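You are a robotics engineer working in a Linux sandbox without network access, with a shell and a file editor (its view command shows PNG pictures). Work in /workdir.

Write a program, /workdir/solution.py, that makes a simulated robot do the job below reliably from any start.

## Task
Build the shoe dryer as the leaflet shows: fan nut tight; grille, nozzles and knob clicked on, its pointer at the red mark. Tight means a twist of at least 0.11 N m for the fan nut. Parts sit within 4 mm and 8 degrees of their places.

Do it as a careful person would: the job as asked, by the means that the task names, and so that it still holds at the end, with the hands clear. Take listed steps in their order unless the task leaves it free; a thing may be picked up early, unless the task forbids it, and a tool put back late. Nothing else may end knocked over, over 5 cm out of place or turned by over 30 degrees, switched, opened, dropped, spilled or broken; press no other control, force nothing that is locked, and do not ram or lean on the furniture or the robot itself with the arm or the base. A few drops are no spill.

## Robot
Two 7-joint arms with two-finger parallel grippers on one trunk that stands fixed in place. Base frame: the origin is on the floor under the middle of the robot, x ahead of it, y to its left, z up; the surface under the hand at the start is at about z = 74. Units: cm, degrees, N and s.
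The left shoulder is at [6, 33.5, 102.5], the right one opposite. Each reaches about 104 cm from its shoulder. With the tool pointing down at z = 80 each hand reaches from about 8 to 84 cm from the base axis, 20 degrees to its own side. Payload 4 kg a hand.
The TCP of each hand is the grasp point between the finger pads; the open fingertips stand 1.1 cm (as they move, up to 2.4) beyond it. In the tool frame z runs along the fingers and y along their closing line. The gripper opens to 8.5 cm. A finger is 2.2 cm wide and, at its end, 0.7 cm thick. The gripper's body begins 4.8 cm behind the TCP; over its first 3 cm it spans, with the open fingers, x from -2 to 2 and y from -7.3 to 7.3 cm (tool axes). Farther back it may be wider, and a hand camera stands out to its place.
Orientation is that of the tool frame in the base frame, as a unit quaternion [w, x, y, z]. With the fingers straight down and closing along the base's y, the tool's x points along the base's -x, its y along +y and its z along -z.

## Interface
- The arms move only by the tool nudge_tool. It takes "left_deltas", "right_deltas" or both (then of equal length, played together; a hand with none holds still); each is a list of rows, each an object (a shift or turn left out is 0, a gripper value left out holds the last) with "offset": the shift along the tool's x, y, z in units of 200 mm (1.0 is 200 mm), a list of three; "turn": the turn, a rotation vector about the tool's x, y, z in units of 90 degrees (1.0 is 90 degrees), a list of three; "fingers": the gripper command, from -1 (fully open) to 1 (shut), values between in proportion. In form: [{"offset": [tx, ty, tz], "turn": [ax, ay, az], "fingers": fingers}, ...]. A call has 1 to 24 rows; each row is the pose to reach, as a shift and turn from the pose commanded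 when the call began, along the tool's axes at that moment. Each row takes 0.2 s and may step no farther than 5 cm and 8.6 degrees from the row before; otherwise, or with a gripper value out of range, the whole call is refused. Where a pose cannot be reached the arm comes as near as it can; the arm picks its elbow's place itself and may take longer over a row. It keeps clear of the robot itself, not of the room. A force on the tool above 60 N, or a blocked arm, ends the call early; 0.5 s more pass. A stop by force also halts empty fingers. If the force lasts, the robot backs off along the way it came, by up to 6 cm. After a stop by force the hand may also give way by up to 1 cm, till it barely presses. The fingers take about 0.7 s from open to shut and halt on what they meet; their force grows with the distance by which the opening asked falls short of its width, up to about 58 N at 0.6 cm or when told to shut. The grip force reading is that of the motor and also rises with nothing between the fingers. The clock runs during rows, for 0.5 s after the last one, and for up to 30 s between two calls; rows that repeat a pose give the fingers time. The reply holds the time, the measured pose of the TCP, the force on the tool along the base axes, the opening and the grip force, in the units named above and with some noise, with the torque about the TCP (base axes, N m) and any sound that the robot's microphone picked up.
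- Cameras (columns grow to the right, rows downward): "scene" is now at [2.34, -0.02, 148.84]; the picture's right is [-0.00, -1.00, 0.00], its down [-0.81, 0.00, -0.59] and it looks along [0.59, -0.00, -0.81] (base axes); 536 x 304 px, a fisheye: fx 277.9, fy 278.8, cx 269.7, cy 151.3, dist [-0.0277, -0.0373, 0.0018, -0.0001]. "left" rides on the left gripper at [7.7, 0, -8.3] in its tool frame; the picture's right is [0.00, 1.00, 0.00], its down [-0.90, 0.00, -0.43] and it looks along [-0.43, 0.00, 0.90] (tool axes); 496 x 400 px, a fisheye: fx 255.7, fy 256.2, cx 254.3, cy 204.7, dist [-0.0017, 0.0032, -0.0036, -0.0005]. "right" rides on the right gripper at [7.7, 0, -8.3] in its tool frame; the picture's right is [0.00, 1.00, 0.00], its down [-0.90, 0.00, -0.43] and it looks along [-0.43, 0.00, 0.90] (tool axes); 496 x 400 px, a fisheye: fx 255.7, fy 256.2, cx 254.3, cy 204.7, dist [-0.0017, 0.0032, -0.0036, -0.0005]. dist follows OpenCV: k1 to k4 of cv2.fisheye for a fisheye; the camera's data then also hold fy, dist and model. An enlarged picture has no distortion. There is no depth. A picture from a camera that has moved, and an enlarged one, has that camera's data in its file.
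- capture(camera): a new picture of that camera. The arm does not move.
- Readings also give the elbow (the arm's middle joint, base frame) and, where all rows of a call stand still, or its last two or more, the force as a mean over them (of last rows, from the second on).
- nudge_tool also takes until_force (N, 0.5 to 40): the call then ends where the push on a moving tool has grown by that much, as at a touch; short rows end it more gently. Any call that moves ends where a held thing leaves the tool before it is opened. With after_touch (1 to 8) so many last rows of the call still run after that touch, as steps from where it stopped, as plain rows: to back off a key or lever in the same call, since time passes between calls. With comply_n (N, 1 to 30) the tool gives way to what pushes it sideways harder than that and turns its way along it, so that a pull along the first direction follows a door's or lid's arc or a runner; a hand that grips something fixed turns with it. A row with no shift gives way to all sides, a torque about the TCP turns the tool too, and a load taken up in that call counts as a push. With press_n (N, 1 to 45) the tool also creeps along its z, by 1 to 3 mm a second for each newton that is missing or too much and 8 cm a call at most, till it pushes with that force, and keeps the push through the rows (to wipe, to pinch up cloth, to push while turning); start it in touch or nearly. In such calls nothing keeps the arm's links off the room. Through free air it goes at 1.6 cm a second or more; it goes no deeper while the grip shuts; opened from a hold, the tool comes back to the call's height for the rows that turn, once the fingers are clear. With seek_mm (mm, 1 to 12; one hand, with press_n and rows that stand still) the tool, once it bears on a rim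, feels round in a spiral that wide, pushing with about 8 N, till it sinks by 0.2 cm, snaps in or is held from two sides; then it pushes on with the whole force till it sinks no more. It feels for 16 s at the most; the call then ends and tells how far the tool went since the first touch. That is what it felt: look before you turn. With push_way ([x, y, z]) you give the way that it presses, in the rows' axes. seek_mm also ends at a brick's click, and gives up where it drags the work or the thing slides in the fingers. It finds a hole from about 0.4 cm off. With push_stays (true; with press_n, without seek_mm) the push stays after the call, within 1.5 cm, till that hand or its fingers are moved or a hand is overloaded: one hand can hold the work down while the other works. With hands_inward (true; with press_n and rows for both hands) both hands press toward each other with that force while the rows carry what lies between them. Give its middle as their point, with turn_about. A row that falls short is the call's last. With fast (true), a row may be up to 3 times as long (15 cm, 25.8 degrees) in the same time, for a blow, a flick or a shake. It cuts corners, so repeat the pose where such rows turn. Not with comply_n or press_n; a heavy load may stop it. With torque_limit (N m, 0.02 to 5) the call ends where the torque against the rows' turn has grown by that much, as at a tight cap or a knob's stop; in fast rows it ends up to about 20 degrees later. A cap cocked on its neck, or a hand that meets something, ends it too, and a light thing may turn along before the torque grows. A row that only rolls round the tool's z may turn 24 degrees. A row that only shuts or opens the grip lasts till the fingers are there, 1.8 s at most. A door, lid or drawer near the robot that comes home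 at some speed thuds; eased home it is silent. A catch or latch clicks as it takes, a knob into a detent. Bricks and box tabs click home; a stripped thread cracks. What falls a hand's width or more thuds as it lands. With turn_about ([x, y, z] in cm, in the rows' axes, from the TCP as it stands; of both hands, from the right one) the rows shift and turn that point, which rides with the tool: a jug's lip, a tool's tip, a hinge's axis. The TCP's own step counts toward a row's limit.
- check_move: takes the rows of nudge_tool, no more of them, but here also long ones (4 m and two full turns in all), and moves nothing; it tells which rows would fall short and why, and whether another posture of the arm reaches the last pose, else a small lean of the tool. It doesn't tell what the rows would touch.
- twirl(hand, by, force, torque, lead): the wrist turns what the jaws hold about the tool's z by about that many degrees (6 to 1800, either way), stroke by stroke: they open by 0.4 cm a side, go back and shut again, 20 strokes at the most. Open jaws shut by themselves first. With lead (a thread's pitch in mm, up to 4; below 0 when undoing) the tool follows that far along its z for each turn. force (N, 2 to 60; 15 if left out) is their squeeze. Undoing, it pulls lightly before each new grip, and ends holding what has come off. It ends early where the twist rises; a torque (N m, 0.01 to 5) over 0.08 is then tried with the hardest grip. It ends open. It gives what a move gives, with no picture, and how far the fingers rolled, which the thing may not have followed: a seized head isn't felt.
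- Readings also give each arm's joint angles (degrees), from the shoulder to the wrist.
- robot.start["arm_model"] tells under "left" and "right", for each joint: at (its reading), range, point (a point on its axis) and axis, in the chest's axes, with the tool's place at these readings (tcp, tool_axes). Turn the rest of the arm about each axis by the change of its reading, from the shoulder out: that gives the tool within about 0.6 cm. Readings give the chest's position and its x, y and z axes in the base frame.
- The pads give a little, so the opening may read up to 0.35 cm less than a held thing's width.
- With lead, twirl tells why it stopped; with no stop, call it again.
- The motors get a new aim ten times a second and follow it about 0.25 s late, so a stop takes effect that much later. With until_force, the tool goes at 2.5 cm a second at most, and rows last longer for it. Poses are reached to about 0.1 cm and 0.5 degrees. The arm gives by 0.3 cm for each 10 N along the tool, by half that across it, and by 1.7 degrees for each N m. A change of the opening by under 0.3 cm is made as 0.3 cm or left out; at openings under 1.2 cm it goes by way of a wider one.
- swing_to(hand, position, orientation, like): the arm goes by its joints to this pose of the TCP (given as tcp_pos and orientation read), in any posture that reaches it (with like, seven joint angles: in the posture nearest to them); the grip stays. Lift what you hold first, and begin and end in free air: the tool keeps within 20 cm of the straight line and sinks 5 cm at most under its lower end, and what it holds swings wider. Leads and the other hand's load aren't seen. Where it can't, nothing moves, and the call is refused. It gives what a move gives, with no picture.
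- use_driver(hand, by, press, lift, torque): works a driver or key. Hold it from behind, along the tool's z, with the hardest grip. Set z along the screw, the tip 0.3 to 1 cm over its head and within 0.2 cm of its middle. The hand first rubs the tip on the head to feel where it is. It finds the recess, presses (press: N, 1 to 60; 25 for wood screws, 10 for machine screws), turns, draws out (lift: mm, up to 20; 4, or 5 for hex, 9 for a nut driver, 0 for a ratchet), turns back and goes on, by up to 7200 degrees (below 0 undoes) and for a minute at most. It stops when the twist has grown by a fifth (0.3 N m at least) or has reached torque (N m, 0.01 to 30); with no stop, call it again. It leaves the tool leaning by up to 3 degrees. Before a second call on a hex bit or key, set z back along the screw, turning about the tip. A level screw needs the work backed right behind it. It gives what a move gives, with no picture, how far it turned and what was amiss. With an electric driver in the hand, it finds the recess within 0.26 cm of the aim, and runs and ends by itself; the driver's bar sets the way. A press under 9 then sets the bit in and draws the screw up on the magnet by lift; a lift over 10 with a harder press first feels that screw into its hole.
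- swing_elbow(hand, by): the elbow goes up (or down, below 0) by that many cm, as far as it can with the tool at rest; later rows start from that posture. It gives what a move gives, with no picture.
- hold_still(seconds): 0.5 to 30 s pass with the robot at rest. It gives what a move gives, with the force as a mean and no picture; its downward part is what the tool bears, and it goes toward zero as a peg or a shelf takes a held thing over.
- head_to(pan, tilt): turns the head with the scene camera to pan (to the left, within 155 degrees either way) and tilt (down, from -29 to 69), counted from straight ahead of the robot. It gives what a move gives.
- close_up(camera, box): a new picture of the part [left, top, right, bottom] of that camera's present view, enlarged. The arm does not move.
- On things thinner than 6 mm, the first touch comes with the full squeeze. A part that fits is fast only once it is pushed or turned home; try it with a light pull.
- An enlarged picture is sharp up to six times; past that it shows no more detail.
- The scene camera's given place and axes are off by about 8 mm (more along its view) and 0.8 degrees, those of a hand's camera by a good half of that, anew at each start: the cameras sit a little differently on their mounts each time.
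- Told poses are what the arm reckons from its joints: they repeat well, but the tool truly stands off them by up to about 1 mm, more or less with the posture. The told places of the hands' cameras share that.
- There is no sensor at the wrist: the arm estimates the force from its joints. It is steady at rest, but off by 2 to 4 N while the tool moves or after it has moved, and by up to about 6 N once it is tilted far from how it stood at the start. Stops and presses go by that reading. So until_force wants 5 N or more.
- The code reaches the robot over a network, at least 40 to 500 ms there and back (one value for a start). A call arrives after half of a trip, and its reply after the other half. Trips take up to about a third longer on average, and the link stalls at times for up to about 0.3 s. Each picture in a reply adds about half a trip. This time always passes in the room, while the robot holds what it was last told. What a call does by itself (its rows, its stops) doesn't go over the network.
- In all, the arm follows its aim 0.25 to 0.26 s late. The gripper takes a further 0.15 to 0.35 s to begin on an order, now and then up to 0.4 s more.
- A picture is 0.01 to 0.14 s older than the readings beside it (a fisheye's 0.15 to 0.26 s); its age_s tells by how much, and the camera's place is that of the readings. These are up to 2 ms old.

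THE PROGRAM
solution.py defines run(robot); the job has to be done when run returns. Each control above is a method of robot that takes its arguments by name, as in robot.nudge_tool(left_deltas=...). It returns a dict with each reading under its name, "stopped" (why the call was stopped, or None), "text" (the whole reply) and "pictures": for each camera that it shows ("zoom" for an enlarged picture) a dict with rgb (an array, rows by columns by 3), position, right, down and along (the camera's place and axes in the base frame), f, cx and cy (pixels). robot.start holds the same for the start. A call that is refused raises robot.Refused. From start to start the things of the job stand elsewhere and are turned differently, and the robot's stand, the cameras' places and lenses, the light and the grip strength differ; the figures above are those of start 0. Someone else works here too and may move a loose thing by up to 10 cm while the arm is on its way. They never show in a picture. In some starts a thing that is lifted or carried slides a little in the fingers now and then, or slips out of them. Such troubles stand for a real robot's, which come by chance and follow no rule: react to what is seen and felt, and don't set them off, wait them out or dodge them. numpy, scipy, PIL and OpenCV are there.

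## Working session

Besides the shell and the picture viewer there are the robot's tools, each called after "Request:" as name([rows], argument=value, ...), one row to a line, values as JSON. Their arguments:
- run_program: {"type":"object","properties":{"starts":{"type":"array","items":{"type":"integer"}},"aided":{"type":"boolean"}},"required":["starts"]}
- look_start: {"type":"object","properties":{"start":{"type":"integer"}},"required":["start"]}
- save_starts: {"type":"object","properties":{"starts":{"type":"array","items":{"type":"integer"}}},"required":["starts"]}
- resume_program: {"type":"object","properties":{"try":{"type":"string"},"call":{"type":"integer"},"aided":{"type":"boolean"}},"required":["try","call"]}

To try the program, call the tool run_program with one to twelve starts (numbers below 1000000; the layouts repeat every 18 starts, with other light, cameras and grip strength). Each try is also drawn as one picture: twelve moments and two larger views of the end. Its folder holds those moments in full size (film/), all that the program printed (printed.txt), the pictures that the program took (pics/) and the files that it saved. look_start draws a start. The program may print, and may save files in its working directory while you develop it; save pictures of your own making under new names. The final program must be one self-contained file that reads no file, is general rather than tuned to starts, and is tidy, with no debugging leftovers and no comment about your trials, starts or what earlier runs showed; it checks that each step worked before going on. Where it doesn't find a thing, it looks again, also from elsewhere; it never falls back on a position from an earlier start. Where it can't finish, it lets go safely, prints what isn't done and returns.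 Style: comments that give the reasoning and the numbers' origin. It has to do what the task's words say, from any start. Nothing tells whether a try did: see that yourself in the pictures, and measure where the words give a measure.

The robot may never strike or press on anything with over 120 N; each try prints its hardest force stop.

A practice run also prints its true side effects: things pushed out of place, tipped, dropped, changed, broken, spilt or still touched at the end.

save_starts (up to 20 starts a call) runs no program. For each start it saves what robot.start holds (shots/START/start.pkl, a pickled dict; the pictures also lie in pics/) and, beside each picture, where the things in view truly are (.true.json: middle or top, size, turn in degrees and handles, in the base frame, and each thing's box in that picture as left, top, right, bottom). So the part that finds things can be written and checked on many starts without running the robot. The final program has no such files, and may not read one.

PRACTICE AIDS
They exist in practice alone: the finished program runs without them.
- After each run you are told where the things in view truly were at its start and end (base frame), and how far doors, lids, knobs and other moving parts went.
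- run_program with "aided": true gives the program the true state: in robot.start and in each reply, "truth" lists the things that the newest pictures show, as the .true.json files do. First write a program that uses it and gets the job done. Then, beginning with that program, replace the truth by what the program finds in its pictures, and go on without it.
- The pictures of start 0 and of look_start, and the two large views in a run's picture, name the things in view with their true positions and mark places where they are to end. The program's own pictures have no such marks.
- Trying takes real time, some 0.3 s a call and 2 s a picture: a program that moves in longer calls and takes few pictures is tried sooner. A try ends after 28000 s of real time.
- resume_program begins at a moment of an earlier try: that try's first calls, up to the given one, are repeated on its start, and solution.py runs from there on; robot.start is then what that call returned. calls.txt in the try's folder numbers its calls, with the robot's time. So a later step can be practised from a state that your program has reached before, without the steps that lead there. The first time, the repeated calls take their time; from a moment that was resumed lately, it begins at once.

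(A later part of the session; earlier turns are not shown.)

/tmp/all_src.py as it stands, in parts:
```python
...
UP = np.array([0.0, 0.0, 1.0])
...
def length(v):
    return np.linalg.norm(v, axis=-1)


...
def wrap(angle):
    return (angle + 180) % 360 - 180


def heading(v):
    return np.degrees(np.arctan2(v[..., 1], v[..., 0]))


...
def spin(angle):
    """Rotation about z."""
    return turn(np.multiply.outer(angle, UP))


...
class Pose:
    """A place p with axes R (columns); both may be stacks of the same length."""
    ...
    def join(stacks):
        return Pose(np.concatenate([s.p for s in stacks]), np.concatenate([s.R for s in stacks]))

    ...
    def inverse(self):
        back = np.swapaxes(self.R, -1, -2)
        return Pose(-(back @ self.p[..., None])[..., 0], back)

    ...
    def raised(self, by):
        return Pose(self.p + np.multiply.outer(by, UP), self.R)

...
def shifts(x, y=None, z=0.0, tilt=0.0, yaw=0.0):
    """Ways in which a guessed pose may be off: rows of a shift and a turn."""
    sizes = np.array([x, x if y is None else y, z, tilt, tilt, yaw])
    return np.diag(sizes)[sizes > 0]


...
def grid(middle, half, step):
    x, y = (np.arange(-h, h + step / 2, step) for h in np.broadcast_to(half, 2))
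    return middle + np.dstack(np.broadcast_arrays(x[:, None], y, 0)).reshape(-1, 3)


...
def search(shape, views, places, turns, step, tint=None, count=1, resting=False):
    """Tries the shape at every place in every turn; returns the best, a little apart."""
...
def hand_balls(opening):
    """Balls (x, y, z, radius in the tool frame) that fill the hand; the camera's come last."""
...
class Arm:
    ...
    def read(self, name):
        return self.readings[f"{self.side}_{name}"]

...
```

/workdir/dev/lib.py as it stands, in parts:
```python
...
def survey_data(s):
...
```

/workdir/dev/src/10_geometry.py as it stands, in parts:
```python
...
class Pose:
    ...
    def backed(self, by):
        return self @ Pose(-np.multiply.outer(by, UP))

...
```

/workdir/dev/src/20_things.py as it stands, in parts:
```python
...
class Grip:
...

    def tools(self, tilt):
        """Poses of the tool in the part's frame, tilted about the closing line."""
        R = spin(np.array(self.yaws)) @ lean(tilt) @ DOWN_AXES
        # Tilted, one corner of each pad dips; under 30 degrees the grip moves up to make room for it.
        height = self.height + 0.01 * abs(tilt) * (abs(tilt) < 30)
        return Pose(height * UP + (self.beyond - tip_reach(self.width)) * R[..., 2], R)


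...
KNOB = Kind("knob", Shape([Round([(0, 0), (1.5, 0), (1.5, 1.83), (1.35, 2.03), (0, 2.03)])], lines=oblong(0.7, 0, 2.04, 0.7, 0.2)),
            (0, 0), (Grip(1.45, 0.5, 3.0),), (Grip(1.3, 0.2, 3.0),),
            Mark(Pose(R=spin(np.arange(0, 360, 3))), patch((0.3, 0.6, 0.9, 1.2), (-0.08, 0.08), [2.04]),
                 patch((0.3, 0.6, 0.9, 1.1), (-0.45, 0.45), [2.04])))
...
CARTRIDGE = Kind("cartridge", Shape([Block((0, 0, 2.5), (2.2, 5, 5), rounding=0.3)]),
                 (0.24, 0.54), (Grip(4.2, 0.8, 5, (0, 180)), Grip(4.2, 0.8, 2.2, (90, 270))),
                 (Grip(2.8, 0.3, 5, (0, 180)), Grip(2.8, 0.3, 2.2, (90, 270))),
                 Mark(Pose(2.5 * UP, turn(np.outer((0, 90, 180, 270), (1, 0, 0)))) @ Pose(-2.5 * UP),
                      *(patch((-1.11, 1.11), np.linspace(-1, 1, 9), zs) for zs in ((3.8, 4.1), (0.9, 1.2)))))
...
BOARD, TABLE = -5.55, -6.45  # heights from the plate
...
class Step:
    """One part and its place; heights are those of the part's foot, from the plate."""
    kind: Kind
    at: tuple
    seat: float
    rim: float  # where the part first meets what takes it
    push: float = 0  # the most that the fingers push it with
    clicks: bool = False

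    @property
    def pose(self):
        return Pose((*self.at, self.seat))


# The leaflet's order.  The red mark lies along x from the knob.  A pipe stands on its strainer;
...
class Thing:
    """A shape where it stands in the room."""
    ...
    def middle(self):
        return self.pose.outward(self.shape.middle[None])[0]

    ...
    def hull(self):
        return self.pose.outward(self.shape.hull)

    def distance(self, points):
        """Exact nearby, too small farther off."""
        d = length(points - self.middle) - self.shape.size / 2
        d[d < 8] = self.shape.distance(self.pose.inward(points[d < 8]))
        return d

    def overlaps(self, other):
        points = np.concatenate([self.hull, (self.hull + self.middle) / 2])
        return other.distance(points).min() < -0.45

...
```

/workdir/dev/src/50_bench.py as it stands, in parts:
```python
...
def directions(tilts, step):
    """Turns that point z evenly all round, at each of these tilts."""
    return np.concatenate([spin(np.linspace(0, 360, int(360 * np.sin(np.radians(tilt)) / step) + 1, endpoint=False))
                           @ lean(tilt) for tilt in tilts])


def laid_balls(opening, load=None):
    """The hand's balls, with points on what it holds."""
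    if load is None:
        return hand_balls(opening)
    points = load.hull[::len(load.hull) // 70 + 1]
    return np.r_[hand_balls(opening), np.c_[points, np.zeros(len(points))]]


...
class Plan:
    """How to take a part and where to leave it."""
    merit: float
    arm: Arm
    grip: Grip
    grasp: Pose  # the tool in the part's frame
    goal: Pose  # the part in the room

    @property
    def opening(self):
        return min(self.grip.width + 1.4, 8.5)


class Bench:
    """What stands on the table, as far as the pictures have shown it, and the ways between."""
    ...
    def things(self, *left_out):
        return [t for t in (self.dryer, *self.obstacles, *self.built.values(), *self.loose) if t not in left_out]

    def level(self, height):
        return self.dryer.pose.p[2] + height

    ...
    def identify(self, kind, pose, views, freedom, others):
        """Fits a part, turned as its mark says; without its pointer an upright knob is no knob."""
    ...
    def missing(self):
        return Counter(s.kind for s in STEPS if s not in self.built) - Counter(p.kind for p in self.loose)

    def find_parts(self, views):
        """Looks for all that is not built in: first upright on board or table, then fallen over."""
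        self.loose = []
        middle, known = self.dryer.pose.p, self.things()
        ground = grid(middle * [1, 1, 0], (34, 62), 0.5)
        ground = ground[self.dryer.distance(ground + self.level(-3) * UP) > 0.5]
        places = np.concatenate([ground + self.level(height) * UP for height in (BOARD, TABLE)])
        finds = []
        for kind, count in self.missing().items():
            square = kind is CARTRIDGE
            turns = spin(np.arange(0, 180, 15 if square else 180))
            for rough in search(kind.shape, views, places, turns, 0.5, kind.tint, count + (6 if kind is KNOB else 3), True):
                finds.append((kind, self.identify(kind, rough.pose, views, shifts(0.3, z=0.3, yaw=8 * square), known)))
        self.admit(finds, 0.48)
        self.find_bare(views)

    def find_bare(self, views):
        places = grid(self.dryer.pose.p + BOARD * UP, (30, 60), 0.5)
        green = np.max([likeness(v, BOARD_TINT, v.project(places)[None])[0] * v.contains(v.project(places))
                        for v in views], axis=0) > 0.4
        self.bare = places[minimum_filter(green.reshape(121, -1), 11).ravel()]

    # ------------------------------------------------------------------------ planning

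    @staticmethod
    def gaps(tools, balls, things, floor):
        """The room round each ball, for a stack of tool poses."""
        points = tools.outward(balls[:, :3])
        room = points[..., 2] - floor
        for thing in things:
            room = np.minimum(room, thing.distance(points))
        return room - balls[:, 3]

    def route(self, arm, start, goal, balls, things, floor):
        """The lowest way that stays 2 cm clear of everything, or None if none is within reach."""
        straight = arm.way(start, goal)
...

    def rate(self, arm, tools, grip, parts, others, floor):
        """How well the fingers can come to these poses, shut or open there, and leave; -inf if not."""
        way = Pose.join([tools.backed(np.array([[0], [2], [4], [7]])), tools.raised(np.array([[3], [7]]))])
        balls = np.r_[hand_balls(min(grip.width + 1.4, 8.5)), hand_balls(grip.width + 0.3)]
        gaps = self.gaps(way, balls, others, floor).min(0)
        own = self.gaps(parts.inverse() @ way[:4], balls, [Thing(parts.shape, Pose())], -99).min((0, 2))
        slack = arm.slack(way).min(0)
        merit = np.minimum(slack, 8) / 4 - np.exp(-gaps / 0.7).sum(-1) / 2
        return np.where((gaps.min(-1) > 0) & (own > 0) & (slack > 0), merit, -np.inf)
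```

```bash
cd /workdir/dev/src; python3 - <<'E'
p='50_bench.py';s=open(p).read()
a=s.index("    def rate(self")
s=s[:a]+'''    def rate(self, arms, tools, balls, things, floor):
        """How well each arm can come to each pose, work its fingers there and leave; -inf if it can't."""
        way = Pose.join([tools.backed(np.array([[0], [2], [4], [7]])), tools.raised(np.array([[3], [7]]))])
        gaps = self.gaps(way, balls, things, floor).min(0)
        slack = np.array([arm.slack(way).min(0) for arm in arms])
        merit = np.minimum(slack, 8) / 4 - np.exp(-gaps / 0.7).sum(-1) / 4
        return np.where((gaps.min(-1) > 0) & (slack > 0), merit, -np.inf)

    def plans(self, arms, part, grips, tilts, goals):
        """The best plan for each arm, grip and tilt.

        goals(grip, tilt) gives the poses in which the part may be left when it is held at the grip's first yaw.
        """
        others, board = self.things(part), self.level(BOARD)
        floor = np.clip(part.hull[:, 2].min(), self.level(TABLE), board)
        for grip, tilt in product(grips, tilts):
            grasps, places = grip.tools(tilt), goals(grip, tilt)
            balls = np.r_[hand_balls(grip.opening), hand_balls(grip.width + 0.3)]
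            if self.gaps(grasps[0].backed(np.arange(5)), balls, [Thing(part.shape, Pose())], -np.inf).min() < 0:
                continue
            tools = part.pose @ grasps
            # A tool that stands upright and closes level shifts the part least.
            take = self.rate(arms, tools, balls, others, floor) - np.abs(tools.R[:, 2, 1]) * 8 - (180 - tools.tilt) / 20
            leave = self.rate(arms, places @ grasps[0], balls, others, board) - abs(tilt) / 20
            for arm, merits in zip(arms, take[:, :, None] + leave[:, None]):
                if part.kind is KNOB and grip in KNOB.grips:  # it goes on one way round only
                    merits = np.where(np.eye(len(merits)), merits, -np.inf)
                a, b = np.unravel_index(np.argmax(merits), merits.shape)
                if merits[a, b] > -np.inf:
                    yield Plan(merits[a, b], arm, part, grip, grasps[a], places[b] @ grasps[0] @ grasps[a].inverse())

    def best(self, plans):
        """The best of the plans whose part can also be carried all the way."""
        for plan in sorted(plans, key=lambda plan: -plan.merit):
            balls = laden_balls(plan.grip.width, Thing(plan.part.shape, plan.grasp.inverse()))
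            start, goal = ((pose @ plan.grasp).raised(3) for pose in (plan.part.pose, plan.goal))
            if self.route(plan.arm, start, goal, balls, self.things(plan.part), self.level(BOARD + 1)):
                return plan
        return None
'''
s=s.replace("laid_balls","laden_balls")
s=s.replace('''    arm: Arm
    grip: Grip
''','''    arm: Arm
    part: Thing
    grip: Grip
''').replace('''
    @property
    def opening(self):
        return min(self.grip.width + 1.4, 8.5)
''','')
s=s.replace('''        self.admit(finds, 0.48)
        self.find_bare(views)
''','''        self.admit(finds, 0.48)
        for kind in self.missing():
            self.find_fallen(kind, views, ground)
        self.find_bare(views)

    def find_fallen(self, kind, views, ground):
        """Tries the poses that a part comes to rest in by itself, then those of a part that leans."""
        top = grid(self.dryer.pose.p, 15, 0.7)
        places = np.concatenate([ground[::2] + self.level(BOARD - 0.4) * UP] + [top + z * UP for z in np.arange(-3.5, 4, 0.9)])
        step = np.clip(130 / kind.shape.size, 9, 25)
        for tilts in ((0, 86, 180), np.arange(step, 180, step)):
            turns = directions(tilts, step)
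            if kind is CARTRIDGE:
                turns = np.concatenate([turns, turns @ spin(90)])
            known = self.things()
            free = places[np.min([t.distance(places + UP) for t in known], axis=0) > 0.3]
            rough = search(kind.shape, views, free, turns, 0.7, kind.tint, 10, True)
            freedom = shifts(0.5, z=0.5, tilt=step / 2, yaw=step / 2)
            self.admit([(kind, self.identify(kind, r.pose, views, freedom, known)) for r in rough], 0.48)
            if not self.missing()[kind]:
                break
''')
open(p,'w').write(s)
p='20_things.py';s=open(p).read()
s=s.replace('''    def tools(self, tilt):''','''    @property
    def opening(self):
        return min(self.width + 1.4, 8.5)

    def tools(self, tilt):''')
open(p,'w').write(s)
E
cat > ../t_find.py <<'E'
import sys;sys.path.insert(0,'/workdir/dev')
from lib import *
import all_src
NM={'fan wheel':'fan wheel','fan nut':'fan nut','dust filter':'filter','fan grille':'grille','timer knob':'knob','scent cartridge':'cartridge','lint strainer':'strainer','short air pipe':'short pipe','long air pipe':'long pipe','blue shoe nozzle':'blue nozzle','orange shoe nozzle':'orange nozzle'}
_ad=Bench.admit
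def admit(self,finds,least):
    n=len(self.loose);_ad(self,finds,least)
    for k,f in finds:
        for p in self.loose[n:]:
            if p.pose is f.pose: p.score=f.score
    rej=[(round(f.score,2),k.name) for k,f in finds if not any(p.pose is f.pose for p in self.loose) and not any(Thing(k.shape,f.pose).overlaps(t) or t.overlaps(Thing(k.shape,f.pose)) for t in self.things())]
    print('   best rejected',sorted(rej)[::-1][:3])
Bench.admit=admit
out={}
for s in map(int,sys.argv[1:]):
    d,V,b,T=survey_data(s);t=time.time()
    B=Bench(b,[]);B.find_parts(V)
    o=[]
    for p in B.loose:
        c=[x for x in T if NM[x['name']]==p.kind.name]
        x=min(c,key=lambda x:length(p.middle-x['centre'])) if c else None
        e=length((p.middle-x['centre'])[:2]) if x else 99
        o.append(f"{p.kind.name[:5]} {p.score:.2f}"+(f"[{e:.2f}]" if e<1 else f"{p.middle.round(1)}")+(f" tilt{p.pose.tilt:.0f} hd{heading(p.pose.axis):.0f}" if p.pose.tilt>3 else '')+(f" yaw{wrap(heading(p.pose.R[:,0])-x['yaw']-90):.0f}" if p.kind.mark else ''))
    print(s,f'{time.time()-t:.0f}s','missing',[k.name for k in B.missing()],'bare',len(B.bare),'|',', '.join(o))
    pickle.dump((b.p,b.R,[(p.kind.name,p.pose.p,p.pose.R) for p in B.loose],B.bare),open(f'/tmp/bench{s}.pkl','wb'))
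E
cd /workdir; (python3 dev/t_find.py 2 7 11 12 3 5 > /tmp/o1 2>&1 & python3 dev/t_find.py 13 8 14 6 10 16 > /tmp/o2 2>&1; wait); cat /tmp/o1 /tmp/o2
```

```text
   best rejected [(np.float64(0.48), 'grille'), (np.float64(0.36), 'fan wheel'), (np.float64(0.32), 'fan wheel')]
2 15s missing [] bare 2771 | knob 0.87[0.10] yaw-5, orang 0.82[47.  31.3 78. ], fan w 0.81[0.05], fan n 0.81[0.03], blue  0.78[0.19], blue  0.76[0.19], grill 0.75[0.04], orang 0.74[47.1 46.3 77.9], long  0.73[0.15], short 0.73[0.16], strai 0.72[0.20], strai 0.70[0.21], strai 0.69[0.18], short 0.68[0.15], cartr 0.68[0.12] yaw179, strai 0.67[0.21], long  0.64[0.16], filte 0.60[0.23]
   best rejected [(np.float64(0.45), 'grille'), (np.float64(0.36), 'fan wheel'), (np.float64(0.35), 'fan wheel')]
7 14s missing [] bare 2725 | knob 1.00[0.06] yaw-0, orang 0.79[52.  16.5 78. ], blue  0.76[0.09], blue  0.75[0.08], fan w 0.75[0.06], cartr 0.73[0.02] yaw-3, fan n 0.72[0.08], short 0.71[0.09], grill 0.69[0.07], long  0.68[0.06], long  0.66[0.08], strai 0.65[0.14], strai 0.65[0.18], strai 0.65[0.14], strai 0.64[0.11], filte 0.61[0.03], short 0.60[0.05], orang 0.58[49.1 32.4 76.9]
   best rejected [(np.float64(0.46), 'orange nozzle'), (np.float64(0.34), 'fan wheel'), (np.float64(0.33), 'fan wheel')]
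   best rejected []
11 19s missing [] bare 2843 | knob 1.03[0.07] yaw-1, cartr 0.88[0.09] yaw-1, fan w 0.80[0.08], fan n 0.79[0.05], blue  0.75[0.05], blue  0.75[0.02], orang 0.74[57.  21.5 78.1], long  0.72[0.04], strai 0.72[0.05], short 0.71[0.02], long  0.68[0.03], strai 0.68[0.06], strai 0.66[0.05], strai 0.66[0.04], filte 0.58[0.10], grill 0.55[0.35], short 0.49[0.07], orang 0.75[55.  36.6 77.5] tilt91 hd-91
   best rejected [(np.float64(0.47), 'grille'), (np.float64(0.45), 'grille'), (np.float64(0.4), 'fan wheel')]
12 15s missing [] bare 2737 | knob 0.96[0.11] yaw0, cartr 0.86[0.12] yaw0, fan n 0.81[0.09], orang 0.79[47.  26.5 78.1], blue  0.79[0.04], fan w 0.77[0.08], blue  0.76[0.03], orang 0.74[47.  41.6 78. ], long  0.71[0.04], long  0.71[0.05], grill 0.70[0.10], short 0.69[0.04], strai 0.69[0.06], short 0.69[0.03], strai 0.65[0.05], strai 0.61[0.05], filte 0.61[0.03], strai 0.56[0.01]
   best rejected [(np.float64(0.43), 'grille'), (np.float64(0.42), 'grille'), (np.float64(0.35), 'fan wheel')]
3 14s missing [] bare 2774 | knob 1.02[0.06] yaw-1, cartr 0.85[0.13] yaw-180, fan n 0.81[0.09], fan w 0.80[0.11], blue  0.78[0.12], orang 0.77[57.  36.4 78. ], short 0.77[0.15], long  0.76[0.14], blue  0.75[0.12], grill 0.72[0.13], orang 0.69[57.1 51.4 77.8], strai 0.68[0.09], strai 0.67[0.11], strai 0.67[0.13], strai 0.67[0.09], filte 0.62[0.10], long  0.62[0.05], short 0.55[0.14]
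   best rejected [(np.float64(0.46), 'grille'), (np.float64(0.42), 'fan wheel'), (np.float64(0.31), 'fan wheel')]
5 15s missing [] bare 2647 | knob 0.99[0.03] yaw-2, blue  0.79[0.11], orang 0.79[47.  31.4 78.1], blue  0.76[0.13], orang 0.75[47.1 46.4 78. ], fan n 0.75[0.02], short 0.74[0.12], fan w 0.74[0.04], long  0.72[0.14], long  0.72[0.11], strai 0.70[0.15], cartr 0.69[0.05] yaw-1, grill 0.69[0.05], strai 0.68[0.09], short 0.68[0.13], strai 0.67[0.20], filte 0.59[0.18], strai 0.54[0.30]
   best rejected [(np.float64(0.48), 'grille'), (np.float64(0.38), 'fan wheel'), (np.float64(0.34), 'fan wheel')]
   best rejected [(np.float64(0.39), 'short pipe'), (np.float64(0.33), 'short pipe'), (np.float64(0.32), 'short pipe')]
13 24s missing [] bare 2983 | knob 1.06[0.08] yaw1, fan n 0.85[0.07], fan w 0.81[0.10], blue  0.81[0.04], orang 0.79[47.  31.5 78. ], blue  0.78[0.04], grill 0.75[0.10], short 0.74[0.02], cartr 0.71[0.07] yaw-1, long  0.71[0.03], long  0.69[0.02], strai 0.69[0.05], orang 0.69[47.  46.5 77.9], strai 0.67[0.08], strai 0.65[0.35], strai 0.65[0.03], filte 0.64[0.07], short 0.59[0.35] tilt83 hd-3
   best rejected [(np.float64(0.5), 'grille'), (np.float64(0.45), 'grille'), (np.float64(0.4), 'strainer')]
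8 14s missing [] bare 2760 | knob 1.02[0.07] yaw-4, fan w 0.81[0.10], cartr 0.80[0.08] yaw1, fan n 0.78[0.13], grill 0.76[0.10], blue  0.75[0.02], blue  0.74[0.08], long  0.70[0.04], orang 0.69[52.  21.5 78.1], short 0.68[0.04], strai 0.67[0.10], long  0.67[0.07], filte 0.66[0.17], strai 0.66[0.34], strai 0.63[0.12], strai 0.63[0.23], short 0.60[0.06], orang 0.50[57.3 37.2 76.9]
   best rejected [(np.float64(0.45), 'long pipe'), (np.float64(0.43), 'grille'), (np.float64(0.42), 'strainer')]
14 14s missing [] bare 2250 | knob 1.01[0.04] yaw-0, cartr 0.84[0.03] yaw-179, fan w 0.79[0.03], blue  0.76[0.10], fan n 0.74[0.12], orang 0.73[47.1 26.5 78. ], blue  0.71[0.06], grill 0.69[0.05], orang 0.66[47.1 41.5 77.8], filte 0.60[0.20], strai 0.60[0.28], strai 0.59[0.30], short 0.58[0.02], long  0.58[0.03], strai 0.56[0.12], long  0.56[0.07], strai 0.56[0.30], short 0.53[0.10]
   best rejected [(np.float64(0.36), 'strainer'), (np.float64(0.35), 'fan wheel'), (np.float64(0.33), 'strainer')]
6 15s missing [] bare 2441 | knob 1.03[0.10] yaw-1, cartr 0.93[0.07] yaw0, fan w 0.79[0.08], blue  0.77[0.05], fan n 0.77[0.05], blue  0.75[0.09], orang 0.73[47.  41.6 77.9], grill 0.72[0.08], orang 0.72[47.  26.6 78.1], short 0.67[0.12], short 0.66[0.09], long  0.64[0.11], strai 0.62[0.26], filte 0.62[0.21], strai 0.61[0.20], strai 0.61[0.11], long  0.60[0.11], strai 0.60[0.11]
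   best rejected [(np.float64(0.45), 'grille'), (np.float64(0.36), 'strainer'), (np.float64(0.36), 'fan wheel')]
10 14s missing [] bare 2999 | knob 1.05[0.08] yaw0, cartr 0.84[0.08] yaw179, blue  0.82[0.04], long  0.80[0.09], orang 0.80[51.9 36.5 78.1], fan w 0.79[0.08], blue  0.77[0.08], orang 0.77[51.9 21.5 78.2], fan n 0.77[0.04], long  0.76[0.09], grill 0.72[0.09], short 0.71[0.11], strai 0.68[0.08], strai 0.68[0.05], strai 0.67[0.12], strai 0.66[0.04], short 0.64[0.08], filte 0.64[0.14]
   best rejected [(np.float64(0.48), 'grille'), (np.float64(0.43), 'grille'), (np.float64(0.37), 'strainer')]
16 14s missing [] bare 2774 | knob 1.02[0.03] yaw2, fan n 0.82[0.07], fan w 0.78[0.14], cartr 0.76[0.06] yaw-179, orang 0.74[52.  31.5 77.9], grill 0.73[0.11], orang 0.72[52.  16.4 78. ], blue  0.71[0.02], blue  0.67[0.10], long  0.66[0.02], strai 0.65[0.14], short 0.65[0.03], filte 0.63[0.03], strai 0.61[0.24], strai 0.61[0.17], strai 0.59[0.31], long  0.57[0.05], short 0.55[0.17]
```

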